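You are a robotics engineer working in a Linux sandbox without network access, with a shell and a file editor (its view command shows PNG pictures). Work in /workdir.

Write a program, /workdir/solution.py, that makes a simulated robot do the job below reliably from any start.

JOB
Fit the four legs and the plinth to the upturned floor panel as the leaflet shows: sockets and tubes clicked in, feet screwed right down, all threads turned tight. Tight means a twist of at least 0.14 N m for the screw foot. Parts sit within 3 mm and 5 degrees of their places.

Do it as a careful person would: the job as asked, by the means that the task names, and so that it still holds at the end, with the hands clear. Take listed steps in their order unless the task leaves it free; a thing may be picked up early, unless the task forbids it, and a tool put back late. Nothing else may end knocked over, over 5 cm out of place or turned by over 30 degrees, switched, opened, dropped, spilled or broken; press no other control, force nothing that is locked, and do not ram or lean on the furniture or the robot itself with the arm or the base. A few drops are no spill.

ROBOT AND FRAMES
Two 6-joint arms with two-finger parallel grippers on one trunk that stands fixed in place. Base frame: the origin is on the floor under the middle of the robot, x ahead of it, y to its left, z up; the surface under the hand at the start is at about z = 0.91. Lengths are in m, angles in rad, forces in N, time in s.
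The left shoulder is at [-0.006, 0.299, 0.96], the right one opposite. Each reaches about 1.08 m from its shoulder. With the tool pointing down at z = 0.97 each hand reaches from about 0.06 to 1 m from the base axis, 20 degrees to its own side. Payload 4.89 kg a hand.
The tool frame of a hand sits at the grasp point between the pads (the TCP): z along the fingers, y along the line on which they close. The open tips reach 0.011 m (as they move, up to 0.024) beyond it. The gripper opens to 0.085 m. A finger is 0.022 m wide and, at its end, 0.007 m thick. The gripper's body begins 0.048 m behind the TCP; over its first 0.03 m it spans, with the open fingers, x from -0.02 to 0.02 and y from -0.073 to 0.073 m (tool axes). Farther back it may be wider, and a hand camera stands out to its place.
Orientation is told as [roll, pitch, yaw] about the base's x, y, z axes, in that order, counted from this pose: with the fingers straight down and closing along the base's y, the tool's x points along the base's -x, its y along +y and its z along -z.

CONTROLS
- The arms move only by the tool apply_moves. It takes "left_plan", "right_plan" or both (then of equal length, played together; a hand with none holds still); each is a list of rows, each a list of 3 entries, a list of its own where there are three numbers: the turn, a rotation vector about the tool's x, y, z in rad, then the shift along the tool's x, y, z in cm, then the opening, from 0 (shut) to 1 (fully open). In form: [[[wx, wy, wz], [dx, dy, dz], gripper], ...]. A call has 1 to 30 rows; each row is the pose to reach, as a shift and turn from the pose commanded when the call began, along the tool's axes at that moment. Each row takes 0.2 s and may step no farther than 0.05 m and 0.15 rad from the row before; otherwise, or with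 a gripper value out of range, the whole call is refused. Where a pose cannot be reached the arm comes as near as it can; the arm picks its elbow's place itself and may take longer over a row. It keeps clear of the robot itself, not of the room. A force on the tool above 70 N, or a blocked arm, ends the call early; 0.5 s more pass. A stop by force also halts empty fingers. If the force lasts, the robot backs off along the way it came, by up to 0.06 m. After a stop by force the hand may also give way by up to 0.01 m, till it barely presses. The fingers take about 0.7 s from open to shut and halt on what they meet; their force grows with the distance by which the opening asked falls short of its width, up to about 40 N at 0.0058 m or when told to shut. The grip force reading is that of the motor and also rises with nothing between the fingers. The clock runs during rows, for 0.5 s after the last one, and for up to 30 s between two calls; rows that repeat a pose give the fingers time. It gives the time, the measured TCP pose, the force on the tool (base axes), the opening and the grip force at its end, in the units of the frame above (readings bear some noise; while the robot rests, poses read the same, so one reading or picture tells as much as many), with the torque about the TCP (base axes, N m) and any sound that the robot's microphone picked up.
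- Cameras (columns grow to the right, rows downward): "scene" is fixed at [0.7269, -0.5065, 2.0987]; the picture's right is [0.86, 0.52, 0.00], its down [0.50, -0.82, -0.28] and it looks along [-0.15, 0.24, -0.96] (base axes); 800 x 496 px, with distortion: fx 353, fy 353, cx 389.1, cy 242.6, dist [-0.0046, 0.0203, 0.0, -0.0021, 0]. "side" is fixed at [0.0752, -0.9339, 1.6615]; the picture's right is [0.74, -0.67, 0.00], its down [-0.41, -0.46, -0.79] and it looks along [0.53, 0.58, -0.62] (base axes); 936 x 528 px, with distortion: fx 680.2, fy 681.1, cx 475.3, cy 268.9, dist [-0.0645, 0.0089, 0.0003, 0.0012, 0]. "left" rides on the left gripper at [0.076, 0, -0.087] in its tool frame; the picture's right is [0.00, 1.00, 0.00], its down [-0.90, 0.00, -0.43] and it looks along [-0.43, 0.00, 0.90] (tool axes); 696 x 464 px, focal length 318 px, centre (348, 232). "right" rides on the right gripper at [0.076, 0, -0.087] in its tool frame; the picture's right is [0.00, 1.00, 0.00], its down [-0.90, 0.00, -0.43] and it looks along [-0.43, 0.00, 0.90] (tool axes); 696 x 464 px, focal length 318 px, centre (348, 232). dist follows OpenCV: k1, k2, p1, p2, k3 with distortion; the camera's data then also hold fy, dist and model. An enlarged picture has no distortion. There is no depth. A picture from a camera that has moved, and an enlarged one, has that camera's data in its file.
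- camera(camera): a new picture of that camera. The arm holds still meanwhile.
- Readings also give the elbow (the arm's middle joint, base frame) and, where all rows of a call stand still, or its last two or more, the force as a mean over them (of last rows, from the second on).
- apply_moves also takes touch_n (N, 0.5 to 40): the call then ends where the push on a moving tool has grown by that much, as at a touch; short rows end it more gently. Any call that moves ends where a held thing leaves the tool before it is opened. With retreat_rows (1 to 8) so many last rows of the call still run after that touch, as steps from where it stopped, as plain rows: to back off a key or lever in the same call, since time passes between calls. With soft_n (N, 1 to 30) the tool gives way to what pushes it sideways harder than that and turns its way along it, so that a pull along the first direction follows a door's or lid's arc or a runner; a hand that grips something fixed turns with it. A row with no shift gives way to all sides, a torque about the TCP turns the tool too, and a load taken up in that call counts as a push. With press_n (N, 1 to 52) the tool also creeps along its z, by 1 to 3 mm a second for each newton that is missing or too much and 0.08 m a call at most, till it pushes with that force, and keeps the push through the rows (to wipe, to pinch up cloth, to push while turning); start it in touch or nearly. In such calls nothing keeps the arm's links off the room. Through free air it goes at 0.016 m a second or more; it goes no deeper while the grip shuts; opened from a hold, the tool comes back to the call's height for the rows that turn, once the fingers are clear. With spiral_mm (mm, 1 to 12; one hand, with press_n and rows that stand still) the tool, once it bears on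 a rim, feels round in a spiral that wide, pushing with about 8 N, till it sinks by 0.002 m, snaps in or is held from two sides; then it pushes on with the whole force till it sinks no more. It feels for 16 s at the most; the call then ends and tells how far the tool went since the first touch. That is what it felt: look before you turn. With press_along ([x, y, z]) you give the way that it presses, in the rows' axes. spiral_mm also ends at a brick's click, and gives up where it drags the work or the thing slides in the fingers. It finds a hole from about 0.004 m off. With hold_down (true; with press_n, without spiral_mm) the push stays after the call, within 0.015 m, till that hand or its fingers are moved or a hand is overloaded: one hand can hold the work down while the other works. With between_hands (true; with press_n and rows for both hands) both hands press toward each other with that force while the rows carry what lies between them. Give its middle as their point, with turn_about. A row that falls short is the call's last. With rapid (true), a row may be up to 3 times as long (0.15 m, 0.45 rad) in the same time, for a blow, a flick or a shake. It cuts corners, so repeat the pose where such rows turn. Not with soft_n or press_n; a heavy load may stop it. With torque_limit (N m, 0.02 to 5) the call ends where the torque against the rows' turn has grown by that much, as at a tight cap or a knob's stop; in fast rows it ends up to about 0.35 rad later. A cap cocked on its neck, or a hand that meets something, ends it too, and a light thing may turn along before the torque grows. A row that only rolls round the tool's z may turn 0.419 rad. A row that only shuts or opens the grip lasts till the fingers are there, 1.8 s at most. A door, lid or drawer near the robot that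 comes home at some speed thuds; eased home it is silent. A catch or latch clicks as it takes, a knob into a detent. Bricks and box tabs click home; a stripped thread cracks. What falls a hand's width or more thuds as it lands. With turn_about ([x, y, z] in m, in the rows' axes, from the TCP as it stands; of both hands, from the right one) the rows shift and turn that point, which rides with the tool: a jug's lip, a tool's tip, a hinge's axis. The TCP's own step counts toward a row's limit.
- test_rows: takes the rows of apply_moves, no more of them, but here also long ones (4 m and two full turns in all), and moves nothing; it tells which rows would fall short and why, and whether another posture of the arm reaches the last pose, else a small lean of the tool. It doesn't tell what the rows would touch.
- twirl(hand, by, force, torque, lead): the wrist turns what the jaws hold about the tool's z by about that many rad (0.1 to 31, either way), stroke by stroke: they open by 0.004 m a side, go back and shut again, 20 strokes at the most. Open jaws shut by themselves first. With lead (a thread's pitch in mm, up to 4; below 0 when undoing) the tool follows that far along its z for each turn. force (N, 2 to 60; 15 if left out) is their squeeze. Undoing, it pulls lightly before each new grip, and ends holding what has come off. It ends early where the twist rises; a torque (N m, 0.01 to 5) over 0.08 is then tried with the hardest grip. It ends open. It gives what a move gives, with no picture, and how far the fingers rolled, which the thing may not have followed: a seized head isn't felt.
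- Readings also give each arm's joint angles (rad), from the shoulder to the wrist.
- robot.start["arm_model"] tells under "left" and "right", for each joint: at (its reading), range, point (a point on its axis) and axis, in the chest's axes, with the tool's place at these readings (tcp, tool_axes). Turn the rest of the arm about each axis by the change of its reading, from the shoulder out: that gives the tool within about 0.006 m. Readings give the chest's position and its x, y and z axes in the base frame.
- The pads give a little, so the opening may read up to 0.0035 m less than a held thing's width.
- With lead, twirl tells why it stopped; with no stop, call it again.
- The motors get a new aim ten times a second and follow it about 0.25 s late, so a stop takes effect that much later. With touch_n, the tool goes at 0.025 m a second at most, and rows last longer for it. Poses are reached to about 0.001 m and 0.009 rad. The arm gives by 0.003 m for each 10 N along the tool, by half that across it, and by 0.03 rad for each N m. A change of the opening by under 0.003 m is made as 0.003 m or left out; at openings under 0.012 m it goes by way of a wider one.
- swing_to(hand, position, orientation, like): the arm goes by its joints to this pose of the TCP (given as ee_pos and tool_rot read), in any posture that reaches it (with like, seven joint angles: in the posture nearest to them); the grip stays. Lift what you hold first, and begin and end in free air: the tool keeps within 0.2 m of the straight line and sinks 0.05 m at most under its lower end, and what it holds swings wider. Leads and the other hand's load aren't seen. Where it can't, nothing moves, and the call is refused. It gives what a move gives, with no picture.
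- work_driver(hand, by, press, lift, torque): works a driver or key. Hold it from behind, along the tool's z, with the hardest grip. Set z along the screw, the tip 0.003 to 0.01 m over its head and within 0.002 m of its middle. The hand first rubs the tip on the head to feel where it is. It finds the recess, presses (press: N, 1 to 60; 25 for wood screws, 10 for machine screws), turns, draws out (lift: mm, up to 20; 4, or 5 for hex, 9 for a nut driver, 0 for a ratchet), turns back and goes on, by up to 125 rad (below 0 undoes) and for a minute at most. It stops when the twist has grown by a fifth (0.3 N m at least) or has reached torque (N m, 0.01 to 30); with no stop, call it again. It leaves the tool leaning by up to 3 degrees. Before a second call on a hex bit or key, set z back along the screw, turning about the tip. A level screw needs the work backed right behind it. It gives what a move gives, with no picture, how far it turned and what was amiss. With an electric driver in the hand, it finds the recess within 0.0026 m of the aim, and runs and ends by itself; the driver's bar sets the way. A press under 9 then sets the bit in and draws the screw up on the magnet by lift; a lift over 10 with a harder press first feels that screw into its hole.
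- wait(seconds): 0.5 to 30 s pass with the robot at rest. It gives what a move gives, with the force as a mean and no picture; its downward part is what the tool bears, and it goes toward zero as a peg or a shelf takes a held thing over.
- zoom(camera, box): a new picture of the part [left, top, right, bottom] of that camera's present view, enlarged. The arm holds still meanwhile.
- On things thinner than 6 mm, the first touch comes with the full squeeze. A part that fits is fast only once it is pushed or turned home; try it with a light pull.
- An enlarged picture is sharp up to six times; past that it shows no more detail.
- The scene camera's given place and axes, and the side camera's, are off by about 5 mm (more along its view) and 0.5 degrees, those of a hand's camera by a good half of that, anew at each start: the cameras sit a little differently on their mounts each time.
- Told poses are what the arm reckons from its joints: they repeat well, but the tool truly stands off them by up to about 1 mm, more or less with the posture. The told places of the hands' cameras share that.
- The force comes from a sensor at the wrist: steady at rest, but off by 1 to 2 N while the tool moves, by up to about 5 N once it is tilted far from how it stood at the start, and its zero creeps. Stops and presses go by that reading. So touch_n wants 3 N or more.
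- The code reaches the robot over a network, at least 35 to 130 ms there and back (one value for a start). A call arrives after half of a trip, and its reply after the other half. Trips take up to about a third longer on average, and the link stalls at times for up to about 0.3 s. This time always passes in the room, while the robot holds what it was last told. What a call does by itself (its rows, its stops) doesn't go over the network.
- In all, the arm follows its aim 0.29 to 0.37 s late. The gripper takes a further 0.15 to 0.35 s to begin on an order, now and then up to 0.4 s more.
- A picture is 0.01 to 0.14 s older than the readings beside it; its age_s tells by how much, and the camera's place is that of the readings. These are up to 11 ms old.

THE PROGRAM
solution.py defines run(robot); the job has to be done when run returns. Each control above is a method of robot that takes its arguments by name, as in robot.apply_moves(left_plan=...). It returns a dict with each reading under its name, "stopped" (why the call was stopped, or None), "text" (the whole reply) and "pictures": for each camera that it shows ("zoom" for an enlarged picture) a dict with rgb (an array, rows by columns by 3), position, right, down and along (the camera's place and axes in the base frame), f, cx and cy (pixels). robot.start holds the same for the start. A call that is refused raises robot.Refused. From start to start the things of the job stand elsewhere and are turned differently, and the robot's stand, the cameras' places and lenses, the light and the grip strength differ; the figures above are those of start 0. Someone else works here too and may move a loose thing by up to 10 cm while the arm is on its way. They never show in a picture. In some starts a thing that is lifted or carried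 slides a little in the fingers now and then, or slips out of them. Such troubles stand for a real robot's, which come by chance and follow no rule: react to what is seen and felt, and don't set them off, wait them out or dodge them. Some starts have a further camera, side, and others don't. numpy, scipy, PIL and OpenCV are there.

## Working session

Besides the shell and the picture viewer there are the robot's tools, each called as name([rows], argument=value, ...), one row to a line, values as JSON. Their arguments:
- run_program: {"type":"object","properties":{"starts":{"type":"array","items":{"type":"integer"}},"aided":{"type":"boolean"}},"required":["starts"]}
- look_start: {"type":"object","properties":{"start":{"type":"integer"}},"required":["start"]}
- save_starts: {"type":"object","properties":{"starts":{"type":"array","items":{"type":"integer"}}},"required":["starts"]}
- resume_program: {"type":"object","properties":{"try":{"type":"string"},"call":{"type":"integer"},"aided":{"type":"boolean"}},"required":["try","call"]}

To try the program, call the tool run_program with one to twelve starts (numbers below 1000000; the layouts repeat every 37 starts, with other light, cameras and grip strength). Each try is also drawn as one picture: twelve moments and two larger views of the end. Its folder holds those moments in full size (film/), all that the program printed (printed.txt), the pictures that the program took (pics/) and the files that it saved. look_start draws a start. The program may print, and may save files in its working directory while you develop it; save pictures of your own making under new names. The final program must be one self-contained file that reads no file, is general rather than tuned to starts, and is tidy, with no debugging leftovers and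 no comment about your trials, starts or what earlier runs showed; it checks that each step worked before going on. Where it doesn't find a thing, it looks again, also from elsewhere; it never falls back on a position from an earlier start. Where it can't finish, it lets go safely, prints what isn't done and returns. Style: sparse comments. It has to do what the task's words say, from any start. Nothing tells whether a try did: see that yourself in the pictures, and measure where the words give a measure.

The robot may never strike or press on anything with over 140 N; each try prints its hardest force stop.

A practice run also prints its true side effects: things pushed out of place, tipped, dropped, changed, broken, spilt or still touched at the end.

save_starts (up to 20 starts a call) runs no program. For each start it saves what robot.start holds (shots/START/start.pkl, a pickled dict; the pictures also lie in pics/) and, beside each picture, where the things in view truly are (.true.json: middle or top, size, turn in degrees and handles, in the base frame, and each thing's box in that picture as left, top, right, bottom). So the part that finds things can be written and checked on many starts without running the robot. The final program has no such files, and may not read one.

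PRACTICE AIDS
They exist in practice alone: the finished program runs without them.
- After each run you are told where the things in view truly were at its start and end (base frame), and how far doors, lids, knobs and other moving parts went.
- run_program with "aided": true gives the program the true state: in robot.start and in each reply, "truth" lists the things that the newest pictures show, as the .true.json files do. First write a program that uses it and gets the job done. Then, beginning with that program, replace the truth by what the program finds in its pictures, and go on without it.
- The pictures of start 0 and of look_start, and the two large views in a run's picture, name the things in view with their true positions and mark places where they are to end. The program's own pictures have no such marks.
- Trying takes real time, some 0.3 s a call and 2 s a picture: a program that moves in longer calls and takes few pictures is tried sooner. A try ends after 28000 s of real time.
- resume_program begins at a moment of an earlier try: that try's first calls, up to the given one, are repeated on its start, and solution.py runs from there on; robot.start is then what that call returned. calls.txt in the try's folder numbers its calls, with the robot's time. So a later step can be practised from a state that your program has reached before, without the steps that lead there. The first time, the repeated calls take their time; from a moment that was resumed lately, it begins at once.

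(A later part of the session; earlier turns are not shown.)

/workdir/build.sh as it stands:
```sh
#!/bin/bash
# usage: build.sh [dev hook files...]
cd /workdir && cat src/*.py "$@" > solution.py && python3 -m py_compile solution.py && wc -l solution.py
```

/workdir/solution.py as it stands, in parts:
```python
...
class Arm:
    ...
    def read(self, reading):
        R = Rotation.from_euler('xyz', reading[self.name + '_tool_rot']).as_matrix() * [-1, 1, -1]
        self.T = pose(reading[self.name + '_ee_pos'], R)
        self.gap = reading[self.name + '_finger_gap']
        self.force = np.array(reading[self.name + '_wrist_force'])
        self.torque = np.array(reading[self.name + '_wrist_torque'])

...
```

```bash
cd /workdir && cat src/h_plinth.py src/z_job.py; cat dev/log.py; cat lg.sh res.sh
```

```text
# ---------------------------------------------------------------- the plinth

RING_WIDTH, BOARD_WIDTH = 0.0415, 0.016
RING_GRIPS = grid(rad([12, 18, 27, 36, 42, 48, 54, 60, 70]), rad(np.arange(-36, 37, 6)))
PINCHES = grid(rad([0, 10, -10, 20, -20, 35, -35, 45, -45, 50, -50]), rad([90, -90]))
OVER_TUBES = PANEL_Z + LEG.height + 0.016
CLIPS_OVER_TUBES = OVER_TUBES - CLIP_Z + 0.006
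PARKS = np.r_[grid([-0.004], [0.1, -0.1, 0.06, -0.06], [0, 0.15, -0.15]), grid([-0.03, 0.03, -0.09], [0, 0.05, -0.05], [np.pi / 2, -np.pi / 2]),
              grid([-0.046, 0.092], [0, 0.05, -0.05, 0.09, -0.09], [np.pi])]
STAND_OFF = along(EZ, -0.05)
PLINTH_BALLS = np.concatenate([shape.balls for shape in PLINTH])

# grips: each hand's pose in the plinth's frame. stops: the plinth's poses as the open hands see it,
# as it is gripped, lifted, risen and so on to above the goal, and the goal.
Carriage = namedtuple('Carriage', 'cost grips width opening stops')


def through(stops, step=0.04, angle=0.13):
    return np.concatenate([stops[:1]] + [line(a, b, step, angle) for a, b in zip(stops, stops[1:])])


def between(tops, z):
    """The plinth's pose at that height with its clips over these two points."""
    return at_height(pose(np.mean(tops, 0), axes(EZ, np.cross(tops[0] - tops[1], EZ))), z)


def tipping(angle):
    """The plinth's turn about the bottom edge of its face."""
    hinge = along(EX, BOARD_X + BOARD_WIDTH / 2)
    return hinge @ turn(EY, angle) @ inv(hinge)


def unbroken(arm, T):
    """Whether the arm can follow the poses (first axis) without a joint going round."""
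    q, within = arm.solve(T)
    return within.all(0) & (np.abs(np.diff(q, axis=0)) < 0.6).all((0, -1))


def plinth_room(T, bodies):
    balls = place(T, PLINTH_BALLS[:, :3])
    return np.min([(b.distance(balls) - PLINTH_BALLS[:, 3]).min(-1) for b in bodies], 0)


class Planner(Screwer):
    """Plans to carry the plinth by its clips with both hands, or by its top edge with one."""

    def ways(self, hook, start, goal):
        level, turn_by = upright(start), rotvec(inv(upright(start)) @ goal)[2]
        for lean, height, share in grid([0, 0.45], [PANEL_Z + 0.035, CLIPS_OVER_TUBES + 0.006, OVER_TUBES + 0.01], [0, 0.35, 0.7]):
            turnings = [[at_height(goal, height)]] if abs(turn_by) < 2 else []
            if abs(turn_by) > 0.6 and height > OVER_TUBES:
                for x, y, angle in grid([0, -0.1], [0, 0.1, -0.1], [turn_by, turn_by - 2 * np.pi * np.sign(turn_by)]):
                    spot = at_height(pose(self.panel[:3, 3] + [x, y, 0], level[:3, :3]), height)
                    if abs(angle) < 4:
                        turnings.append([*spot @ turn(EZ, [0, angle / 2, angle]) @ along(EX, -BOARD_X), at_height(goal, height)])
            for turning in turnings:
                risen = at_height(pose(share * (turning[0] - level)[:3, 3]) @ level, height) @ tipping(lean)
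                yield np.array([hook, start, along(EZ, 0.045) @ start, risen, *turning, goal])

    def is_clear(self, stops):
        """Whether the plinth itself touches nothing between going straight up and straight down."""
        way = through(stops[2:-1], 0.025)
        way = way[norm(way[:, :2] - stops[1][:2], axis=(1, 2)) > 0.001]
        return (plinth_room(way, self.bodies(PLINTH + (STAND,))) > 0.006).all()

    def grip_costs(self, arm, G, stops, width, opening, board):
        """The cost of taking the plinth through the stops with each of the grips."""
        T = through(stops)[:, None] @ G
        T, costs = np.concatenate([T[:1] @ STAND_OFF, T, T[-1:] @ STAND_OFF]), np.full(len(G), np.inf)
        usable = np.flatnonzero(unbroken(arm, T))
        if len(usable):
            T, bodies = T[:, usable], self.bodies(PLINTH)
            room = np.min([arm.clearance(T, width, bodies).min(0), arm.clearance(T[:2], opening, bodies + [Body(BOARD, board)]).min(0),
                           arm.clearance(T[-2:], opening, bodies).min(0)], 0)
            costs[usable] = np.where(room > 0.002, 0.5 * strain(arm, T).max(0) + 100 * (0.009 - room).clip(0), np.inf)
        return costs

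    def ring_carriages(self, start, goal):
        lean, yaw = RING_GRIPS.T
        left, right = self.arms
        G = {arm: pose((0, arm.side * CLIP_Y, CLIP_Z)) @ turn(EZ, yaw) @ turn(EY, -lean) @ TOP @ along(EZ, -0.006) for arm in self.arms}
        if not all(arm.solve(np.array([start, goal])[:, None] @ G[arm])[1].all(0).any() for arm in self.arms):
            return
        opening = RING_WIDTH + 0.018
        for stops in filter(self.is_clear, self.ways(start, start, goal)):
            a, b = (self.grip_costs(arm, G[arm], stops, RING_WIDTH, opening, start) + 2 * np.abs(lean - 0.78) for arm in self.arms)
            costs = a[:, None] + b + 4 * (0.8 - np.abs(yaw[:, None] - yaw)).clip(0)
            for i, k in zip(*np.unravel_index(np.argsort(costs, None)[:np.isfinite(costs).sum()], costs.shape)):
                if all(left.clearance(T @ G[left][i] @ back, opening, [], right.bulk(T @ G[right][k] @ back)) > 0.012
                       for T in (start, goal) for back in (STAND_OFF, pose())):
                    yield Carriage(costs[i, k], {left: G[left][i], right: G[right][k]}, RING_WIDTH, opening, stops)
                    break

    def pinch_carriages(self, start, goal):
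        """A board that faces the robot from too far off is first tipped towards it by the open hand."""
        tilt, side = PINCHES.T
        top = pose((BOARD_X, 0, BOARD_TOP))
        G = top @ along(EZ, 0.009 * np.abs(tilt) - 0.016) @ turn(EX, tilt) @ TOP @ turn(EZ, side) @ along(EZ, -0.005)
        for tip, arm in itertools.product(rad([0, 14, 21, 28] if start[0, 0] < -0.8 and start[2, 2] > 0.99 else [0]), self.arms):
            tipped, opening = start @ tipping(tip), BOARD_WIDTH + 0.028 + 0.03 * tip
            hook = pose(((start - tipped) @ top)[:3, 3]) @ tipped
            if arm.solve(np.array([hook, goal])[:, None] @ G)[1].all(0).any():
                for stops in self.ways(hook, tipped, goal):
                    costs = self.grip_costs(arm, G, stops, BOARD_WIDTH, opening, start) + np.abs(tilt) + 4 * tip
                    if costs.min() < np.inf and self.is_clear(stops):
                        yield Carriage(costs.min(), {arm: G[costs.argmin()]}, BOARD_WIDTH, opening, stops)

    def plan_move(self, start, goal):
        for carriages in (self.ring_carriages, self.pinch_carriages):
            found = list(itertools.islice(carriages(start, goal), 3))
            if found:
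                return min(found, key=lambda c: c.cost + 0.01 * len(through(c.stops)))
        return None

    def plan_carriage(self):
        """A way to the plinth's seat, or else to a nearer place on the panel, best one that leads on to the seat."""
        seat = self.plinth_seat()
        direct = self.plan_move(self.plinth, seat)
        if direct:
            return direct
        parks = self.panel @ pose(PARKS * [1, 1, 0]) @ turn(EZ, PARKS[:, 2]) @ along(EX, -BOARD_X)
        nearer = None
        for park in parks[plinth_room(parks, self.legs() + self.loose + [SHELF]) > 0.008]:
            first = self.plan_move(self.plinth, park)
            if first and self.plan_move(park, seat):
                return first
            if first and not nearer and Body(BOARD, park).middle[0] < Body(BOARD, self.plinth).middle[0] - 0.05:
                nearer = first
        if not nearer:
            raise Mishap('the plinth cannot be taken as it is')
        return nearer


class Carrier(Planner):
    """Carries the plinth and slides its clips down over the front tubes."""

    def carry(self, grips, poses, **options):
        """Moves the plinth through these poses; tells whether it got to the end without losing a hand."""
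        stopped = self.play({arm: poses @ G for arm, G in grips.items()}, **options)
        self.plinth = poses[-1]
        if stopped:
            reckoned = np.mean([arm.T @ inv(G) for arm, G in grips.items()], 0)
            self.plinth = pose(reckoned[:3, 3], poses[norm(poses - reckoned, axis=(1, 2)).argmin(), :3, :3])
        lost = [arm for arm in grips if not arm.holds]
        if len(lost) == len(grips):
            raise Mishap('the plinth slipped from the fingers')
        if lost:
            self.catch(grips, lost[0])
        return not stopped and not lost

    def convey(self, grips, stops, step=0.02):
        way = through([self.plinth, *stops], step, 0.07)[1:]
        for _ in range(3):
            if self.carry(grips, way):
                return
            way = way[norm(way - self.plinth, axis=(1, 2)).argmin():]
        raise Mishap('the plinth cannot be carried on')

    def catch(self, grips, arm):
        """Takes a lost clip again and swivels the plinth back in the other hand."""
        holder, carried = self.other(arm), self.plinth
        self.plinth, swivel = None, holder.T @ along(EZ, 0.006)
        self.grip(RING_WIDTH + 0.02, arm)
        self.move(arm, along(EZ, 0.02) @ arm.T @ STAND_OFF, 0.02)
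        pictures = [self.picture(hand) for hand in self.arms]
        seen, agreement = max((fit(pictures, PLINTH, swivel @ turn(EY, angle) @ inv(swivel) @ carried, (0.004, 0.001, 0.004, 0.02, 0.1, 0.02),
                                   self.scenery(), (0.012, 0.008, 0.005, 0.003, 0.002), swivel) for angle in span(1.0, 0.08)), key=lambda f: f[1])
        log('swung', agreement, np.degrees(rotvec(inv(swivel) @ seen @ inv(carried) @ swivel)), plinth=seen)
        if agreement < 0.3:
            raise Mishap('the plinth slipped from one hand')
        self.plinth = seen
        back = swivel @ line(inv(swivel) @ seen @ inv(carried) @ swivel, pose(), 0.01, 0.03) @ inv(swivel) @ carried
        G = grips[arm] @ along(EZ, 0.006) @ turn(EY, span(0.5, 0.1)) @ along(EZ, -0.006)
        costs = self.grip_costs(arm, G, np.array([seen, *back]), RING_WIDTH, arm.opening, seen) + 3 * np.abs(span(0.5, 0.1))
        log('regrip', costs)
        if costs.min() == np.inf:
            raise Mishap('a lost clip cannot be reached')
        grips[arm] = G[costs.argmin()]
        self.travel(arm, seen @ grips[arm] @ STAND_OFF)
        self.check_standing([self.picture(hand) for hand in self.arms], (0.003, 0.003, 0.003, 0.02, 0.02, 0.02))
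        if not self.reach({arm: self.plinth @ grips[arm]}, 5):
            raise Mishap('a lost clip could not be reached')
        self.grip(0, arm)
        log('regripped', 1e3 * arm.gap, arm.force)
        if not arm.holds:
            raise Mishap('a lost clip was not gripped')
        self.play({arm: back @ grips[arm]})
        log('swung back', arm.force, holder.force)
        self.plinth = carried

    def check_standing(self, pictures, spread):
        seen, agreement = fit(pictures, PLINTH, self.plinth, spread, self.scenery(*PLINTH), (0.005, 0.003, 0.002, 0.0015))
        log('standing', agreement, 1e3 * (seen - self.plinth)[:3, 3], np.degrees(rotvec(inv(self.plinth) @ seen)), plinth=seen)
        if agreement < 0.35:
            raise Mishap('the plinth is not where it was')
        self.plinth = seen

    def measure_front_legs(self):
        tops = []
        for hole in (0, 1):
            self.check_leg(hole)
            tops.append(self.seat(TUBE, hole)[:3, 3])
        self.panel = between(tops, PANEL_Z) @ along(EX, -HOLES[0, 0])

    def take_plinth(self, plan):
        """Grips the plinth; gives the plan's stops for where it was seen last."""
        arms, planned, stops = list(plan.grips), self.plinth, plan.stops.copy()
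        goals = {arm: stops[0] @ G @ STAND_OFF for arm, G in plan.grips.items()}
        for arm in self.arms:
            self.clear_away(arm)
        for arm in arms + arms[:1]:
            arm.opening, arm.width = plan.opening, plan.width
            if not arm.is_at(goals[arm]):
                self.travel(arm, goals[arm])
        if not all(arm.is_at(goals[arm]) for arm in arms):
            raise Mishap("the hands are in each other's way")
        self.check_standing([self.picture(arm) for arm in arms], (0.003, 0.003, 0, 0, 0, 0.01) if arms[1:] else (0.002, 0.002, 0, 0, 0, 0.003))
        stops[:4] = self.plinth @ inv(planned) @ stops[:4]
        if not self.reach({arm: stops[0] @ G for arm, G in plan.grips.items()}, 5):
            raise Mishap('the plinth could not be reached')
        self.play({arm: line(stops[0], stops[1], 0.003) @ G for arm, G in plan.grips.items()})
        self.grip(0, *arms)
        log('gripped', [1e3 * arm.gap for arm in arms], *[arm.force for arm in arms])
        if not all(arm.holds for arm in arms):
            raise Mishap('the plinth was not gripped')
        self.plinth = stops[1]
        return stops

    def clip_views(self, grips):
        """For each clip, pictures of it over its tube: from the hand that holds it, or else from the free hand."""
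        if len(grips) == 2:
            return [[self.picture(arm)] for arm in self.arms]
        points = np.array([0.12, 0.14])[:, None, None] * EZ + 0.018 * heading(np.arange(6) * np.pi / 3)
        return [self.watch(self.other(*grips), place(self.panel, HOLES[hole] + points.reshape(-1, 3)), -self.panel[:3, 0], self.plinth_bodies()[:1])
                for hole in (0, 1)]

    def aim_clips(self, grips):
        """Sees how the plinth hangs in the hands, and gives its pose over the tubes."""
        views = self.clip_views(grips)
        if len(grips) == 2:
            frame, spread = self.plinth @ along(EZ, CLIP_Z), (0.002, 0.001, 0.0005, 0.004, 0.08, 0.012)
            guesses = [along(EX, (a + b) / 2) @ turn(EZ, (a - b) / (2 * CLIP_Y)) for a, b in grid(span(0.004, 0.004), span(0.004, 0.004))]
        else:
            frame, spread = self.plinth @ pose((BOARD_X, 0, BOARD_TOP - 0.015)), (0.001, 0.004, 0.004, 0.04, 0.02, 0.01)
            guesses = [along(EZ, drop) @ turn(EX, roll) for drop, roll in grid([0, -0.008], span(0.12, 0.06))]
        seen, agreement = max((fit(sum(views, []), PLINTH, frame @ guess @ inv(frame) @ self.plinth, spread, self.legs(), (0.006, 0.004, 0.002, 0.0015), frame)
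                               for guess in guesses), key=lambda f: f[1])
        log('hangs', agreement, 1e3 * ((seen - self.plinth) @ [0, 0, CLIP_Z, 1])[:3], np.degrees(rotvec(inv(self.plinth) @ seen)), plinth=seen)
        if agreement > 0.3:
            grips.update({arm: inv(seen) @ self.plinth @ G for arm, G in grips.items()})
            self.plinth = seen
        tops = []
        for hole, pictures in enumerate(views):
            leg = self.panel @ pose(HOLES[hole])
            top, agreement = fit(pictures, [LEG], leg, (0.003, 0.003, 0, 0, 0, 0), self.plinth_bodies(), (0.007, 0.005, 0.003, 0.002, 0.001))
            log('top', agreement, 1e3 * (top - leg)[:2, 3])
            tops.append((top if agreement > 0.4 else leg)[:3, 3])
        return between(tops, CLIPS_OVER_TUBES)

    def lower(self, grips, T, force=8):
        """Lowers the plinth to that pose, or until it rests on something; tells how much too high it is."""
        for _ in range(3):
            height = self.plinth[2, 3]
            self.carry(grips, line(self.plinth, along(EZ, -0.005 if len(grips) == 1 else -0.0015) @ T, 0.003), touch_n=force)
            log('lowered plinth', 1e3 * (self.plinth - T)[2, 3], *[arm.force for arm in grips], *[arm.torque for arm in grips])
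            if (self.plinth - T)[2, 3] < 0.003 or height - self.plinth[2, 3] < 0.001:
                break
        return (self.plinth - T)[2, 3]

    def slide_on(self, grips):
        for shift in np.array([(0, 0), (0, 0), (1, 0), (-1, 0), (0, 1), (0, -1)]) * 0.0015:
            for _ in range(2):
                goal = pose((*shift, 0)) @ self.aim_clips(grips)
                before = self.plinth
                self.convey(grips, [goal])
                if norm((goal - before)[:2, 3]) < 0.0025 * (3 - len(grips)):
                    break
            if self.lower(grips, at_height(goal, PANEL_Z), 4 * len(grips)) < 0.012:
                return
            self.convey(grips, [goal], 0.01)
        raise Mishap('the clips do not go over the tubes')

    def stand_down(self, grips, T):
        self.convey(grips, [along(EZ, 0.012) @ T])
        self.lower(grips, T)
        self.plinth = at_height(self.plinth, T[2, 3])

    def release(self, grips):
        for arm in grips:
            arm.opening = arm.width + 0.02
        self.play({arm: [arm.T] for arm in grips})
        self.play({arm: line(arm.T, arm.T @ STAND_OFF, 0.02) for arm in grips})

    def move_plinth(self, plan, onto_tubes):
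        stops, grips = self.take_plinth(plan), plan.grips
        try:
            self.convey(grips, stops[2:3], 0.008)
            self.convey(grips, stops[3:-1])
            if not onto_tubes:
                return self.stand_down(grips, stops[-1])
            self.slide_on(grips)
        except Mishap:
            holders = [arm for arm in grips if arm.holds]
            if len(holders) == len(grips):
                self.convey(grips, stops[2:np.abs(stops - self.plinth)[2:-1].max((1, 2)).argmin() + 3][::-1])
                self.stand_down(grips, stops[1])
            elif holders:
                self.move(holders[0], at_height(holders[0].T, TRAY_Z + CLIP_Z), 0.004, touch_n=8)
            raise
        finally:
            self.release(grips)

    def check_plinth(self):
        self.refind_panel()
        seat = self.plinth_seat()
        centre = place(seat, BOARD.middle[None] - [0.03, 0, 0.02])[0]
        pictures = self.plinth_views(self.arm_for(centre - 0.1 * seat[:3, 0]), centre, seat)
        self.follow_panel(pictures)
        seat = self.plinth_seat()
        seen, agreement = fit_plinth(pictures, seat, self.scenery(*PLINTH), (0.004, 0.004, 0.002, 0.02, 0.05, 0.02), (0.008, 0.005, 0.003, 0.002))
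        miss = norm((Body(BOARD, seen).middle - Body(BOARD, seat).middle) * [1, 1, 0.5])
        log('plinth on', agreement, 1e3 * (seen - seat)[:3, 3], np.degrees(rotvec(inv(seat) @ seen)), 1e3 * miss, plinth=seen)
        if agreement < 0.35 or miss > 0.006:
            raise Mishap('the plinth does not sit in its place')
        self.plinth_fitted = True

    def refind_plinth(self):
        middle = self.panel[:3, 3]
        places = [(middle + 0.3 * EX, 0.22), (middle, 0.15)]
        if self.plinth is not None:
            places.insert(0, (Body(BOARD, self.plinth).middle, 0.12))
        for centre, reach in places:
            pictures = [p for arm in self.arms for p in self.plinth_views(arm, centre * [1, 1, 0] + EZ)]
            if self.spot_plinth(pictures, centre, reach):
                return
        raise Mishap('the plinth was not found standing')

    def advance_plinth(self):
        self.refind_panel()
        self.refind_plinth()
        self.measure_front_legs()
        plan = self.plan_carriage()
        onto_tubes = np.allclose(plan.stops[-1], self.plinth_seat())
        log('carriage', plan.cost, *[a.name for a in plan.grips], [np.degrees(np.arccos(-G[2, 2] * 0.99999)) for G in plan.grips.values()], onto_tubes=onto_tubes)
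        self.move_plinth(plan, onto_tubes)
        if onto_tubes:
            self.check_plinth()

# ---------------------------------------------------------------- the job

class Job(Carrier):

    def recover(self):
        """Gets the hands free and away from the work after a mishap."""
        for arm in self.arms:
            if arm.load and not arm.holds:
                arm.load = []
                self.disturbed.append(arm.T[:3, 3])
            if not arm.load and arm.opening == 0:
                self.grip(arm.gap + 0.014, arm)
        for arm in self.arms:
            if arm.T[2, 3] < 1.15:
                self.move(arm, along(EZ, 0.05) @ arm.T if arm.load else arm.T @ along(EZ, -0.04), 0.01, touch_n=15)

    def persist(self, step, done, mishaps):
        for _ in range(4 * mishaps):
            if done():
                return
            try:
                step()
            except Mishap as mishap:
                print(f'Trying again: {mishap}.')
                self.recover()
                mishaps -= 1
                if not mishaps:
                    break
        if not done():
            raise Mishap('too many tries')

    def advance(self, shape):
        for arm in self.arms:
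            if arm.load:
                return self.lay_down(arm)
        standing = [hole for hole in self.fitted[shape] if (shape, hole) not in self.secured]
        if not standing:
            self.fit_next(shape)
        elif shape is FOOT:
            self.screw_down(standing[0])
        elif self.press_home(shape, standing[0]):
            self.secured.add((shape, standing[0]))

    def fit_all(self, shape):
        self.persist(lambda: self.advance(shape), lambda: all((shape, h) in self.secured for h in range(len(HOLES))), 10)

    def finish(self):
        """Lays down what is held, takes the hands away and tells what is not done."""
        for arm in self.arms:
            with contextlib.suppress(Mishap):
                if arm.load:
                    self.lay_down(arm)
            with contextlib.suppress(Mishap):
                self.clear_away(arm)
        undone = [f'{shape.name} {hole + 1}' for shape in PARTS for hole in range(len(HOLES)) if (shape, hole) not in self.secured]
        undone += [] if self.plinth_fitted else ['plinth']
        print('Not done: ' + ', '.join(undone) + '.' if undone else 'All parts are fitted.')


def run(robot):
    job = Job(robot)
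    try:
        job.persist(job.take_stock, lambda: job.panel is not None and not job.shifted, 3)
        job.fit_all(SOCKET)
        job.fit_all(TUBE)
        job.persist(job.advance_plinth, lambda: job.plinth_fitted, 6)
        job.fit_all(FOOT)
    except Mishap as mishap:
        print(f'Giving up: {mishap}.')
    job.finish()

import pickle as _pk, time as _tm, traceback as _tb
_S=dict(truth=[],t=0,n=0,pic=0,job=None,pics=[])
_LOG=open('log.txt','w')
_print=print
def print(*a):
    _print(*a); _LOG.write('%6.1f #%d !! '%(_S['t'],_S['n'])+' '.join(map(str,a))+'\n'); _LOG.flush()
def log(tag,*vals,body=None,plinth=None,**kw):
    out=[tag]+[(str(np.round(v,2 if np.abs(v).max()<3 else 1).tolist()) if not isinstance(v,str) else v) for v in vals]+[f'{k}={v}' for k,v in kw.items() if v]
    if body is not None:
        c=[t for t in _S['truth'] if body.shape.name in t['name']]
        if c:
            t=min(c,key=lambda t:norm(t['centre']-body.middle))
            out.append('ERR %s tilt %.1f/%s'%((1e3*(body.middle-t['centre'])).round(1).tolist(),np.degrees(np.arccos(body.T[2,2].clip(-1,1))),t['tilt']))
    if plinth is not None:
        c=[t for t in _S['truth'] if t['name']=='plinth board']
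        if c: out.append('ERR %s yaw %.1f/%s tilt %s'%((1e3*(place(plinth,np.array([[.0285,0,.0725]]))[0]-c[0]['centre'])).round(1).tolist(),np.degrees(np.arctan2(plinth[1,0],plinth[0,0]))-90,c[0]['yaw'],c[0]['tilt']))
    j=_S['job']
    if tag in('target','panel') and j:
        c=[t for t in _S['truth'] if t['name']=='unit floor panel']
        if c: out.append('PERR %s'%(1e3*(j.panel[:2,3]-c[0]['centre'][:2])).round(1).tolist())
    _LOG.write('%6.1f #%d p%d '%(_S['t'],_S['n'],_S['pic'])+' '.join(out)+'\n'); _LOG.flush()
class _Rb:
    def __init__(s,r): s.r=r; s.start=r.start; s.Refused=r.Refused
    def __getattr__(s,k):
        f=getattr(s.r,k)
        def g(**a):
            j=_S['job']
            if j: _pk.dump(_state(j),_S['sf']); _S['sf'].flush()
            r=f(**a); _S['n']+=1; _S['t']=r.get('t',_S['t'])
            if r.get('truth'): t=r['truth']; _S['truth']=t['things'] if isinstance(t,dict) else t
            if k=='camera':
                _S['pic']+=1; d=dict(r['pictures'][a['camera']]); d['rgb']=cv2.imencode('.png',d['rgb'])[1] if _KEEP else None
                _pk.dump(dict(n=_S['n'],pic=_S['pic'],cam=a['camera'],data=d,truth=_S['truth'],state=_state(j)),_S['pf']); _S['pf'].flush()
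            if r.get('stopped') and k=='apply_moves' and not any(o in a for o in('touch_n','torque_limit','press_n')): log('STOP',r['stopped'])
            for x in r['text'].splitlines():
                if x.startswith(('heard','row')) or 'short' in x: log('TEXT',x[:200])
            return r
        return g
_KEEP=True
_SH={s.name:s for s in PARTS+(TRAY,LEAFLET,STAND,SHELF.shape,UNSEEN.shape)}
def _bodies(bs): return [(b.shape.name,b.T,b.score) for b in bs if b.shape.name in _SH]
def _state(j):
    return dict(n=_S['n'],panel=j.panel,plinth=j.plinth,plinth_fitted=j.plinth_fitted,furniture=_bodies(j.furniture.values()),loose=_bodies(j.loose),
        fitted={s.name:set(h) for s,h in j.fitted.items()},secured={(s.name,h) for s,h in j.secured},
        arms=[dict(name=a.name,lens=a.lens,opening=a.opening,width=a.width,gap=a.gap,T=a.T,load=_bodies(a.load)) for a in j.arms])
def _mk(l):
    out=[]
    for n,T,sc in l: b=Body(_SH[n],T); b.score=sc; out.append(b)
    return out
def _restore(j,d):
    j.panel,j.plinth,j.plinth_fitted=d['panel'],d['plinth'],d['plinth_fitted']; j.furniture={b.shape:b for b in [SHELF]+_mk(d['furniture'][1:])}; j.loose=_mk(d['loose'])
    j.fitted={_SH[n]:h for n,h in d['fitted'].items()}; j.secured={(_SH[n],h) for n,h in d['secured']}
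    for a,e in zip(j.arms,d['arms']): a.lens,a.opening,a.width,a.load=e['lens'],e['opening'],e['width'],_mk(e['load'])
_init=Job.__init__
def _init2(j,robot):
    _init(j,robot); _S['job']=j
    if 'RESUME' in globals():
        f=open('/workdir/runs/%s/states.pkl'%RESUME[0],'rb')
        while True:
            d=_pk.load(f)
            if d['n']>=RESUME[1]: break
        _restore(j,d); _S['n']=RESUME[1]; j.take_stock=lambda:None; j.fixed_cameras=['scene']
Job.__init__=_init2
_run=run
def run(robot):
    _S['sf']=open('states.pkl','wb'); _S['pf']=open('pics.pkl','wb')
    try: _run(_Rb(robot))
    except Mishap as m: print('GAVE UP',m)
    except Exception: print(_tb.format_exc()[-500:])
    print('end t=%.0f calls %d pics %d cpu %.0f'%(_S['t'],_S['n'],_S['pic'],_tm.process_time()))
#!/bin/bash
# condensed log: only things of note
for r in "$@"; do echo "== $r"; python3 - "$r" <<'P'
import sys,re,glob
for l in open(glob.glob('/workdir/runs/'+sys.argv[1]+'/log.txt')[0]):
    w=l.split(); l=l.rstrip()
    if len(w)<4: print(l[:160]); continue
    tag=w[3]
    num=lambda i: float(w[i])
    try:
        if tag=='lowered' and w[4]=='plinth' and num(5)<3: continue
        if tag=='plinth' and w[4]!='on' and num(4)>.45: continue
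        if tag in('nip','panel','gripped','plan','stroke','held','listed','top','lifted','turned','tighten'): continue
        if tag=='press' and (w[4]!='50' or 'snap' in l): continue
        if tag=='TEXT' and 'snap' in l: continue
        if tag=='inspect' and num(5)>.65 and 'ERR' in l and max(abs(x) for x in eval(re.search(r'ERR (\[.*?\])',l).group(1)))<3.5: continue
        if tag=='inspect' and num(5)>.65 and 'ERR' not in l: continue
        if tag=='before' and num(4)>.55 and num(5)<3: continue
        if tag=='in' and num(5)>.55 and abs(eval(re.findall(r'\[.*?\]',l)[1])[1])<5: continue
        if tag=='target' and num(4)>.5: continue
        if tag=='lowered' and w[4]=='4': continue
        if tag=='twist' and (num(4)<.15 or .22<num(4)<.5): continue
        if tag in('hangs','standing') and num(4)>.5: continue
        if tag=='slid' and num(4)<3: continue
    except Exception: pass
    print(l[:190])
P
done
#!/bin/bash
# res.sh run call [extra hook files]
echo "RESUME=('$1',$2)" > /tmp/res.py; shift; shift
cat src/*.py /tmp/res.py dev/log.py "$@" > solution.py
```

```bash
cd /workdir && cat > final.sh <<'E'
#!/bin/bash
# builds the final solution.py: all sources without the log lines
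cd /workdir && cat src/*.py | grep -vE '^\s*log\(' | cat -s > /tmp/final0.py
python3 - <<'P'
import re
s=open('/tmp/final0.py').read()
s=re.sub(r'\n+(?=(def |class |# -{10}))',lambda m:'\n\n\n',s)
s=re.sub(r'(# -{10,} [^\n]*)\n\n\n',r'\1\n\n',s)
open('/tmp/final.py','w').write(s)
P
python3 -m py_compile /tmp/final.py && wc -l /tmp/final.py; grep -n '\blog(' /tmp/final.py | grep -v 'np\.log'
E
chmod +x final.sh; ./final.sh; python3 -m pyflakes --version; python3 -m pycodestyle --version; ./build.sh dev/log.py; awk 'length>140' /tmp/final.py | wc -l;  awk 'length>130' /tmp/final.py | wc -l; awk 'length>120' /tmp/final.py | wc -l
```

```text
2040 /tmp/final.py
2140 solution.py
14
32
68
python3.13: No module named pyflakes
python3.13: No module named pycodestyle
```

run_program(starts=[103,139,122,121,97,106,87,88], aided=true)

```text
start 103: the program ran to its end; ended at 1129 s after 542 calls; force stops 0; side effects: none; picture: runs/031_start103/film.png
truly, at the start (base frame, m): unit floor panel middle [0.63, 0.014, 0.928], turned 179.0 degrees; plinth board middle [0.893, 0.068, 0.991], turned -95.0 degrees; leg socket middle [0.541, 0.26, 0.947], turned -90.0 degrees; leg socket middle [0.479, 0.409, 0.931], turned -100.0 degrees; leg socket middle [0.541, -0.26, 0.947], turned -90.0 degrees; leg socket middle [0.487, -0.364, 0.94], turned 3.0 degrees; leg tube middle [0.63, 0.236, 0.935], turned 162.0 degrees; leg tube middle [0.61, 0.41, 0.933], turned 90.0 degrees; leg tube middle [0.657, -0.232, 0.935], turned -179.0 degrees; leg tube middle [0.601, -0.276, 0.976], turned -3.0 degrees; screw foot middle [0.713, 0.263, 0.944], turned 23.0 degrees; screw foot middle [0.776, 0.424, 0.929], turned -29.0 degrees; screw foot middle [0.827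, -0.251, 0.935], turned -77.0 degrees; screw foot middle [0.722, -0.359, 0.945], turned 99.0 degrees; leg parts board middle [0.639, 0.0, 0.925], turned -90.0 degrees
truly, at the end (base frame, m): unit floor panel middle [0.529, -0.01, 0.928], turned -160.0 degrees; plinth board middle [0.553, -0.075, 1.005], turned -160.0 degrees; leg socket middle [0.614, 0.134, 0.948], turned -163.0 degrees; leg socket middle [0.37, 0.045, 0.948], turned -126.0 degrees; leg socket middle [0.666, -0.006, 0.948], turned 3.0 degrees; leg socket middle [0.422, -0.096, 0.948], turned 78.0 degrees; leg tube middle [0.37, 0.045, 1.0], turned 50.0 degrees; leg tube middle [0.614, 0.134, 1.0], turned -171.0 degrees; leg tube middle [0.666, -0.006, 1.0], turned -145.0 degrees; leg tube middle [0.422, -0.096, 1.0], turned -44.0 degrees; screw foot middle [0.666, -0.006, 1.062], turned -107.0 degrees; screw foot middle [0.614, 0.134, 1.062], turned -142.0 degrees; screw foot middle [0.827, -0.251, 0.935], turned -77.0 degrees; screw foot middle [0.722, -0.359, 0.945], turned 99.0 degrees
Trying again: a tube is not where it was.
Trying again: the left hand was stopped on its way: stopped in row 8 (left hand): the held thing left the tool; the commanded pose is now the measured one.
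Trying again: no free way for the left hand.
Trying again: no free way for the left hand.
Trying again: no free way for the left hand.
Trying again: no free way for the left hand.
Trying again: no free way for the left hand.
Trying again: no free way for the left hand.
Trying again: no free way for the left hand.
Trying again: no free way for the left hand.
Trying again: no free way for the left hand.
Giving up: too many tries.
Not done: foot 1, foot 2, foot 4.
end t=1129 calls 542 pics 145 cpu 106

start 139: the program ran to its end; ended at 1668 s after 729 calls; force stops 0; side effects: none; picture: runs/031_start139/film.png
truly, at the start (base frame, m): unit floor panel middle [0.789, -0.15, 0.928], turned -90.0 degrees; plinth board middle [1.047, -0.129, 0.991], turned 86.0 degrees; leg socket middle [0.623, 0.128, 0.94], turned -160.0 degrees; leg socket middle [0.624, 0.235, 0.938], turned 113.0 degrees; leg socket middle [0.651, -0.396, 0.941], turned -102.0 degrees; leg socket middle [0.694, -0.576, 0.932], turned -19.0 degrees; leg tube middle [0.767, 0.094, 0.935], turned 123.0 degrees; leg tube middle [0.761, 0.213, 0.935], turned -113.0 degrees; leg tube middle [0.847, -0.441, 0.935], turned 121.0 degrees; leg tube middle [0.762, -0.47, 0.935], turned 107.0 degrees; screw foot middle [0.863, 0.11, 0.944], turned -20.0 degrees; screw foot middle [1.001, 0.23, 0.929], turned 78.0 degrees; screw foot middle [0.905, -0.574, 0.929], turned 176.0 degrees; screw foot middle [0.804, -0.569, 0.933], turned -25.0 degrees
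truly, at the end (base frame, m): unit floor panel middle [0.792, -0.149, 0.928], turned -90.0 degrees; plinth board middle [0.865, -0.15, 1.009], turned -90.0 degrees; leg socket middle [0.838, -0.019, 0.948], turned -19.0 degrees; leg socket middle [0.688, -0.018, 0.948], turned 87.0 degrees; leg socket middle [0.686, -0.278, 0.948], turned -105.0 degrees; leg socket middle [0.836, -0.279, 0.948], turned 79.0 degrees; leg tube middle [0.688, -0.018, 1.0], turned 145.0 degrees; leg tube middle [0.838, -0.019, 1.0], turned 144.0 degrees; leg tube middle [0.686, -0.278, 1.0], turned -68.0 degrees; leg tube middle [0.836, -0.279, 1.0], turned 171.0 degrees; screw foot middle [0.838, -0.019, 1.062], turned 59.0 degrees; screw foot middle [0.688, -0.018, 1.062], turned 49.0 degrees; screw foot middle [0.686, -0.278, 1.062], turned -105.0 degrees; screw foot middle [0.836, -0.279, 1.062], turned 36.0 degrees
All parts are fitted.
end t=1668 calls 729 pics 155 cpu 116

start 122: the program ran to its end; ended at 1484 s after 641 calls; force stops 0; side effects: none; picture: runs/031_start122/film.png
truly, at the start (base frame, m): unit floor panel middle [0.794, -0.053, 0.928], turned -90.0 degrees; plinth board middle [1.02, -0.05, 0.991], turned -90.0 degrees; leg socket middle [0.746, 0.186, 0.941], turned -99.0 degrees; leg socket middle [0.619, 0.33, 0.932], turned -58.0 degrees; leg socket middle [0.654, -0.315, 0.941], turned -43.0 degrees; leg socket middle [0.637, -0.42, 0.94], turned 146.0 degrees; leg tube middle [0.83, 0.228, 0.935], turned 36.0 degrees; leg tube middle [0.806, 0.335, 0.935], turned -51.0 degrees; leg tube middle [0.795, -0.279, 0.935], turned -5.0 degrees; leg tube middle [0.846, -0.384, 0.935], turned 14.0 degrees; screw foot middle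 [1.029, 0.227, 0.935], turned -13.0 degrees; screw foot middle [0.934, 0.36, 0.935], turned -179.0 degrees; screw foot middle [0.916, -0.313, 0.945], turned -90.0 degrees; screw foot middle [0.884, -0.465, 0.935], turned 61.0 degrees
truly, at the end (base frame, m): unit floor panel middle [0.792, -0.05, 0.928], turned -90.0 degrees; plinth board middle [0.863, -0.049, 1.009], turned -90.0 degrees; leg socket middle [0.837, 0.08, 0.948], turned -118.0 degrees; leg socket middle [0.687, 0.081, 0.948], turned -127.0 degrees; leg socket middle [0.836, -0.18, 0.948], turned -24.0 degrees; leg socket middle [0.686, -0.179, 0.948], turned -164.0 degrees; leg tube middle [0.687, 0.081, 1.0], turned -169.0 degrees; leg tube middle [0.837, 0.08, 1.0], turned 153.0 degrees; leg tube middle [0.686, -0.179, 1.0], turned -64.0 degrees; leg tube middle [0.836, -0.18, 1.0], turned -153.0 degrees; screw foot middle [0.687, 0.081, 1.062], turned -8.0 degrees; screw foot middle [0.837, 0.08, 1.062], turned 115.0 degrees; screw foot middle [0.686, -0.179, 1.062], turned 145.0 degrees; screw foot middle [0.836, -0.18, 1.062], turned 174.0 degrees
All parts are fitted.
end t=1484 calls 641 pics 133 cpu 94

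start 121: the program ran to its end; ended at 1459 s after 670 calls; force stops 0; side effects: none; picture: runs/031_start121/film.png
truly, at the start (base frame, m): unit floor panel middle [0.689, 0.0, 0.928], turned -90.0 degrees; plinth board middle [0.921, 0.007, 0.991], turned 87.0 degrees; leg socket middle [0.53, 0.248, 0.94], turned 73.0 degrees; leg socket middle [0.614, 0.418, 0.932], turned 103.0 degrees; leg socket middle [0.53, -0.319, 0.94], turned 171.0 degrees; leg socket middle [0.623, -0.42, 0.932], turned -69.0 degrees; leg tube middle [0.675, 0.273, 0.935], turned 2.0 degrees; leg tube middle [0.729, 0.362, 0.935], turned -74.0 degrees; leg tube middle [0.669, -0.291, 0.935], turned -37.0 degrees; leg tube middle [0.728, -0.376, 0.935], turned -10.0 degrees; screw foot middle [0.767, 0.239, 0.944], turned 15.0 degrees; screw foot middle [0.88, 0.365, 0.929], turned 94.0 degrees; screw foot middle [0.76, -0.26, 0.944], turned -13.0 degrees; screw foot middle [0.854, -0.309, 0.944], turned -32.0 degrees; leg parts board middle [0.689, 0.0, 0.925], turned -90.0 degrees
truly, at the end (base frame, m): unit floor panel middle [0.688, 0.0, 0.928], turned -90.0 degrees; plinth board middle [0.76, 0.0, 1.009], turned -90.0 degrees; leg socket middle [0.583, 0.131, 0.948], turned 51.0 degrees; leg socket middle [0.733, 0.13, 0.948], turned 40.0 degrees; leg socket middle [0.583, -0.129, 0.948], turned 45.0 degrees; leg socket middle [0.733, -0.13, 0.948], turned -162.0 degrees; leg tube middle [0.583, 0.131, 1.0], turned 38.0 degrees; leg tube middle [0.733, 0.13, 1.0], turned 149.0 degrees; leg tube middle [0.733, -0.13, 1.0], turned -66.0 degrees; leg tube middle [0.583, -0.129, 1.0], turned -52.0 degrees; screw foot middle [0.733, 0.13, 1.062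], turned 24.0 degrees; screw foot middle [0.583, 0.131, 1.062], turned 79.0 degrees; screw foot middle [0.733, -0.13, 1.062], turned -93.0 degrees; screw foot middle [0.583, -0.129, 1.062], turned 65.0 degrees
All parts are fitted.
end t=1458 calls 670 pics 150 cpu 115

start 97: the program ran to its end; ended at 1769 s after 801 calls; force stops 0; side effects: none; picture: runs/031_start97/film.png
truly, at the start (base frame, m): unit floor panel middle [0.739, -0.15, 0.928], turned -90.0 degrees; plinth board middle [1.003, -0.153, 0.991], turned -91.0 degrees; leg socket middle [0.596, 0.092, 0.941], turned -136.0 degrees; leg socket middle [0.64, 0.255, 0.938], turned -175.0 degrees; leg socket middle [0.583, -0.485, 0.94], turned -20.0 degrees; leg socket middle [0.67, -0.575, 0.932], turned -17.0 degrees; leg tube middle [0.708, 0.111, 0.935], turned -120.0 degrees; leg tube middle [0.779, 0.135, 0.935], turned 149.0 degrees; leg tube middle [0.713, -0.419, 0.935], turned -114.0 degrees; leg tube middle [0.765, -0.569, 0.932], turned -90.0 degrees; screw foot middle [0.931, 0.17, 0.929], turned 70.0 degrees; screw foot middle [0.86, 0.327, 0.935], turned -153.0 degrees; screw foot middle [0.822, -0.496, 0.945], turned -140.0 degrees; screw foot middle [0.782, -0.406, 0.944], turned 16.0 degrees; leg parts board middle [0.739, -0.15, 0.925], turned -90.0 degrees
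truly, at the end (base frame, m): unit floor panel middle [0.708, -0.206, 0.928], turned -82.0 degrees; plinth board middle [0.779, -0.196, 1.009], turned -82.0 degrees; leg socket middle [0.585, -0.092, 0.948], turned 5.0 degrees; leg socket middle [0.734, -0.071, 0.948], turned 91.0 degrees; leg socket middle [0.622, -0.349, 0.948], turned 28.0 degrees; leg socket middle [0.77, -0.328, 0.948], turned 72.0 degrees; leg tube middle [0.585, -0.092, 1.0], turned 154.0 degrees; leg tube middle [0.734, -0.071, 1.0], turned 155.0 degrees; leg tube middle [0.77, -0.328, 1.0], turned -173.0 degrees; leg tube middle [0.622, -0.349, 1.0], turned -29.0 degrees; screw foot middle [0.734, -0.071, 1.062], turned 36.0 degrees; screw foot middle [0.585, -0.092, 1.062], turned 74.0 degrees; screw foot middle [0.77, -0.328, 1.062], turned -20.0 degrees; screw foot middle [0.622, -0.349, 1.062], turned 41.0 degrees
Trying again: the left hand was stopped on its way: stopped in row 7 (left hand): the arm was blocked (forearm on something outside); the commanded pose is now the measured one.
Trying again: no foot was found.
All parts are fitted.
end t=1769 calls 801 pics 195 cpu 154

start 106: the program ran to its end; ended at 1342 s after 647 calls; force stops 0; side effects: none; picture: runs/031_start106/film.png
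truly, at the start (base frame, m): unit floor panel middle [0.58, -0.046, 0.928], turned -91.0 degrees; plinth board middle [0.866, -0.037, 0.991], turned -88.0 degrees; leg socket middle [0.42, 0.201, 0.938], turned 98.0 degrees; leg socket middle [0.538, 0.26, 0.941], turned -7.0 degrees; leg socket middle [0.437, -0.283, 0.941], turned 148.0 degrees; leg socket middle [0.473, -0.45, 0.938], turned -83.0 degrees; leg tube middle [0.637, 0.237, 0.935], turned -113.0 degrees; leg tube middle [0.56, 0.335, 0.935], turned 97.0 degrees; leg tube middle [0.611, -0.335, 0.935], turned -143.0 degrees; leg tube middle [0.61, -0.437, 0.935], turned -77.0 degrees; screw foot middle [0.766, 0.205, 0.935], turned 167.0 degrees; screw foot middle [0.82, 0.333, 0.935], turned 166.0 degrees; screw foot middle [0.694, -0.472, 0.929], turned 54.0 degrees; screw foot middle [0.542, -0.323, 0.944], turned -156.0 degrees; leg parts board middle [0.58, -0.046, 0.925], turned -91.0 degrees
truly, at the end (base frame, m): unit floor panel middle [0.578, -0.045, 0.928], turned -91.0 degrees; plinth board middle [0.65, -0.047, 1.009], turned -91.0 degrees; leg socket middle [0.476, 0.088, 0.948], turned 68.0 degrees; leg socket middle [0.626, 0.084, 0.948], turned -39.0 degrees; leg socket middle [0.469, -0.172, 0.948], turned 165.0 degrees; leg socket middle [0.619, -0.176, 0.948], turned 28.0 degrees; leg tube middle [0.626, 0.084, 1.0], turned 143.0 degrees; leg tube middle [0.476, 0.088, 1.0], turned -55.0 degrees; leg tube middle [0.469, -0.172, 1.0], turned 147.0 degrees; leg tube middle [0.619, -0.176, 1.0], turned -67.0 degrees; screw foot middle [0.626, 0.084, 1.062], turned -67.0 degrees; screw foot middle [0.476, 0.088, 1.062], turned 68.0 degrees; screw foot middle [0.469, -0.172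, 1.062], turned 1.0 degrees; screw foot middle [0.619, -0.176, 1.062], turned -126.0 degrees
Trying again: a tube was not gripped.
All parts are fitted.
end t=1342 calls 647 pics 140 cpu 122

start 87: the program ran to its end; ended at 1354 s after 634 calls; force stops 0; side effects: none; picture: runs/031_start87/film.png
truly, at the start (base frame, m): unit floor panel middle [0.691, -0.039, 0.928], turned -90.0 degrees; plinth board middle [0.945, -0.008, 0.991], turned -93.0 degrees; leg socket middle [0.525, 0.2, 0.938], turned 158.0 degrees; leg socket middle [0.539, 0.326, 0.941], turned -136.0 degrees; leg socket middle [0.638, -0.294, 0.941], turned 12.0 degrees; leg socket middle [0.55, -0.45, 0.931], turned -57.0 degrees; leg tube middle [0.745, 0.257, 0.935], turned -24.0 degrees; leg tube middle [0.684, 0.357, 0.935], turned 83.0 degrees; leg tube middle [0.73, -0.284, 0.935], turned -17.0 degrees; leg tube middle [0.67, -0.417, 0.935], turned -72.0 degrees; screw foot middle [0.853, 0.274, 0.944], turned 31.0 degrees; screw foot middle [0.843, 0.387, 0.929], turned 154.0 degrees; screw foot middle [0.815, -0.298, 0.945], turned -90.0 degrees; screw foot middle [0.757, -0.414, 0.938], turned -68.0 degrees; leg parts board middle [0.691, -0.039, 0.925], turned -90.0 degrees
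truly, at the end (base frame, m): unit floor panel middle [0.692, -0.038, 0.928], turned -90.0 degrees; plinth board middle [0.765, -0.038, 1.009], turned -90.0 degrees; leg socket middle [0.587, 0.092, 0.948], turned 138.0 degrees; leg socket middle [0.737, 0.092, 0.948], turned -165.0 degrees; leg socket middle [0.587, -0.168, 0.948], turned 29.0 degrees; leg socket middle [0.737, -0.168, 0.948], turned -153.0 degrees; leg tube middle [0.587, 0.092, 1.0], turned 95.0 degrees; leg tube middle [0.737, 0.092, 1.0], turned 143.0 degrees; leg tube middle [0.587, -0.168, 1.0], turned -47.0 degrees; leg tube middle [0.737, -0.168, 1.0], turned -156.0 degrees; screw foot middle [0.737, 0.092, 1.062], turned -95.0 degrees; screw foot middle [0.587, 0.092, 1.062], turned 36.0 degrees; screw foot middle [0.587, -0.168, 1.062], turned -43.0 degrees; screw foot middle [0.737, -0.168, 1.062], turned 153.0 degrees
Trying again: a socket is not where it was.
Trying again: a tube slipped from the fingers.
All parts are fitted.
end t=1354 calls 634 pics 141 cpu 120

start 88: the program ran to its end; ended at 1245 s after 588 calls; force stops 0; side effects: none; picture: runs/031_start88/film.png
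truly, at the start (base frame, m): unit floor panel middle [0.639, -0.05, 0.928], turned -90.0 degrees; plinth board middle [0.892, 0.061, 0.991], turned -84.0 degrees; leg socket middle [0.584, 0.21, 0.941], turned -59.0 degrees; leg socket middle [0.522, 0.371, 0.932], turned -28.0 degrees; leg socket middle [0.582, -0.303, 0.941], turned 81.0 degrees; leg socket middle [0.488, -0.46, 0.932], turned 49.0 degrees; leg tube middle [0.651, 0.21, 0.976], turned -90.0 degrees; leg tube middle [0.618, 0.32, 0.935], turned -104.0 degrees; leg tube middle [0.68, -0.361, 0.935], turned 60.0 degrees; leg tube middle [0.685, -0.466, 0.926], turned -92.0 degrees; screw foot middle [0.487, 0.201, 0.944], turned -1.0 degrees; screw foot middle [0.714, 0.298, 0.944], turned 154.0 degrees; screw foot middle [0.723, -0.337, 0.945], turned -179.0 degrees; screw foot middle [0.613, -0.391, 0.944], turned -83.0 degrees; leg parts board middle [0.639, -0.05, 0.925], turned -90.0 degrees
truly, at the end (base frame, m): unit floor panel middle [0.64, -0.051, 0.928], turned -91.0 degrees; plinth board middle [0.71, -0.053, 1.009], turned -91.0 degrees; leg socket middle [0.536, 0.08, 0.948], turned -78.0 degrees; leg socket middle [0.686, 0.078, 0.948], turned 71.0 degrees; leg socket middle [0.533, -0.18, 0.948], turned 89.0 degrees; leg socket middle [0.683, -0.181, 0.948], turned 141.0 degrees; leg tube middle [0.536, 0.08, 1.0], turned -131.0 degrees; leg tube middle [0.686, 0.078, 1.0], turned 144.0 degrees; leg tube middle [0.683, -0.181, 1.0], turned -1.0 degrees; leg tube middle [0.533, -0.18, 1.0], turned 145.0 degrees; screw foot middle [0.536, 0.08, 1.062], turned 37.0 degrees; screw foot middle [0.686, 0.078, 1.062], turned -4.0 degrees; screw foot middle [0.533, -0.18, 1.062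], turned -170.0 degrees; screw foot middle [0.683, -0.181, 1.062], turned -91.0 degrees
All parts are fitted.
end t=1245 calls 588 pics 123 cpu 90
```

```bash
cd /workdir && ./lg.sh 031_start103 031_start97 | cut -c1-200
```

```text
== 031_start103
 199.5 #88 p32 in hand 0.67 [-3.3, -2.8, 2.6] [0.1, 9.3, -0.0] ERR [0.4, -2.9, -3.5] tilt 9.5/3
 204.6 #91 p32 lowered 10 [-0.0, 0.1, 7.8] [-0.6, 0.2, 1.2]
 206.3 #92 p32 lowered 10press [-0.1, 0.1, 7.7] [-1.7, -1.0, 10.0]
 213.3 #93 p32 lowered 10pressspiral [-1.6, -3.5, 0.5] [0.0, -0.4, 3.5]
 217.6 #96 p32 press 50 [-3.0, -2.2, 42.9] 967.1
 238.1 #108 p34 pressed home -0.58
 239.1 #109 p34 STOP stopped in row 2 (right hand): the held thing left the tool; the commanded pose is now the measured one
 321.6 #151 p44 lowered 10 [1.01, -0.45, 0.88] [1.1, 0.3, 2.5]
 343.3 #162 p47 before 0.12 2.51
 343.3 #162 !! Trying again: a tube is not where it was.
 621.6 #292 p83 carriage 3.8 left right [42.0, 27.0] onto_tubes=True
 636.7 #298 p85 standing 0.49 [0.22, -0.63, 0.0] [-0.0, 0.0, 0.38] ERR [-0.6, -0.7, 0.5] yaw -95.1/-95.0 tilt 0
 677.1 #321 p93 plinth on 0.77 [1.18, 2.35, -0.99] [-0.55, 0.21, 0.32] 3.1 ERR [-1.4, -0.3, -1.6] yaw -181.2/179.0 tilt 0
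 718.9 #339 p98 lowered 10 [0.3, 1.0, 9.2] [0.6, 3.2, 4.9]
 834.0 #397 p104 target 0.25 [0.4, -4.0, -7.7] PERR [-24.9, -82.7]
 836.5 #398 p104 STOP stopped in row 8 (left hand): the held thing left the tool; the commanded pose is now the measured one
 836.5 #398 p104 TEXT heard: thud
 836.5 #398 !! Trying again: the left hand was stopped on its way: stopped in row 8 (left hand): the held thing left the tool; the commanded pose is now the measured one.
 841.7 #402 p106 target 0.15 [0.7, -5.9, 0.3] PERR [99.1, 25.3]
1038.0 #502 p129 make way [0.0, 0.0, 0.0] [30.0, 30.0, 30.0] 30.0
1038.0 #502 !! Trying again: no free way for the left hand.
1049.4 #507 p131 make way [0.0, 0.0, 0.0] [30.0, 30.0, 30.0] 30.0
1049.4 #507 !! Trying again: no free way for the left hand.
1060.8 #512 p133 make way [0.0, 0.0, 0.0] [30.0, 30.0, 30.0] 30.0
1060.8 #512 !! Trying again: no free way for the left hand.
1072.3 #517 p135 make way [0.0, 0.0, 0.0] [30.0, 30.0, 30.0] 30.0
1072.3 #517 !! Trying again: no free way for the left hand.
1083.5 #522 p137 make way [0.0, 0.0, 0.0] [30.0, 30.0, 30.0] 30.0
1083.5 #522 !! Trying again: no free way for the left hand.
1094.8 #527 p139 make way [0.0, 0.0, 0.0] [30.0, 30.0, 30.0] 30.0
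1094.8 #527 !! Trying again: no free way for the left hand.
1106.1 #532 p141 make way [0.0, 0.0, 0.0] [30.0, 30.0, 30.0] 30.0
1106.1 #532 !! Trying again: no free way for the left hand.
1117.4 #537 p143 make way [0.0, 0.0, 0.0] [30.0, 30.0, 30.0] 30.0
1117.4 #537 !! Trying again: no free way for the left hand.
1128.7 #542 p145 make way [0.0, 0.0, 0.0] [30.0, 30.0, 30.0] 30.0
1128.7 #542 !! Trying again: no free way for the left hand.
1128.7 #542 !! Giving up: too many tries.
1128.7 #542 !! Not done: foot 1, foot 2, foot 4.
1128.7 #542 !! end t=1129 calls 542 pics 145 cpu 106
== 031_start97
 269.2 #113 p37 lowered 10 [-0.13, -0.31, 1.23] [0.1, 0.5, 2.2]
 436.5 #184 p52 lowered 10 [-0.53, 0.37, 2.42] [0.1, 0.3, 1.2]
 440.6 #187 p52 STOP stopped in row 2 (left hand): the arm was blocked (forearm on something outside); the commanded pose is now the measured one
 609.3 #263 p72 carriage 1.3 left right [42.0, 42.0] onto_tubes=True
 671.0 #289 p80 plinth on 0.75 [-0.84, -0.61, -1.22] [-0.1, -0.53, 0.16] 1.58 ERR [1.3, -0.0, -0.5] yaw -90.1/-90.0 tilt 0
 873.8 #369 p89 twist 0.5
 931.0 #393 p95 STOP stopped in row 7 (left hand): the arm was blocked (forearm on something outside); the commanded pose is now the measured one
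 931.0 #393 !! Trying again: the left hand was stopped on its way: stopped in row 7 (left hand): the arm was blocked (forearm on something outside); the commanded pose is now the measured on
1158.5 #500 p118 twist 0.21
1557.6 #694 !! Trying again: no foot was found.
1769.2 #801 !! All parts are fitted.
1769.2 #801 !! end t=1769 calls 801 pics 195 cpu 154
```

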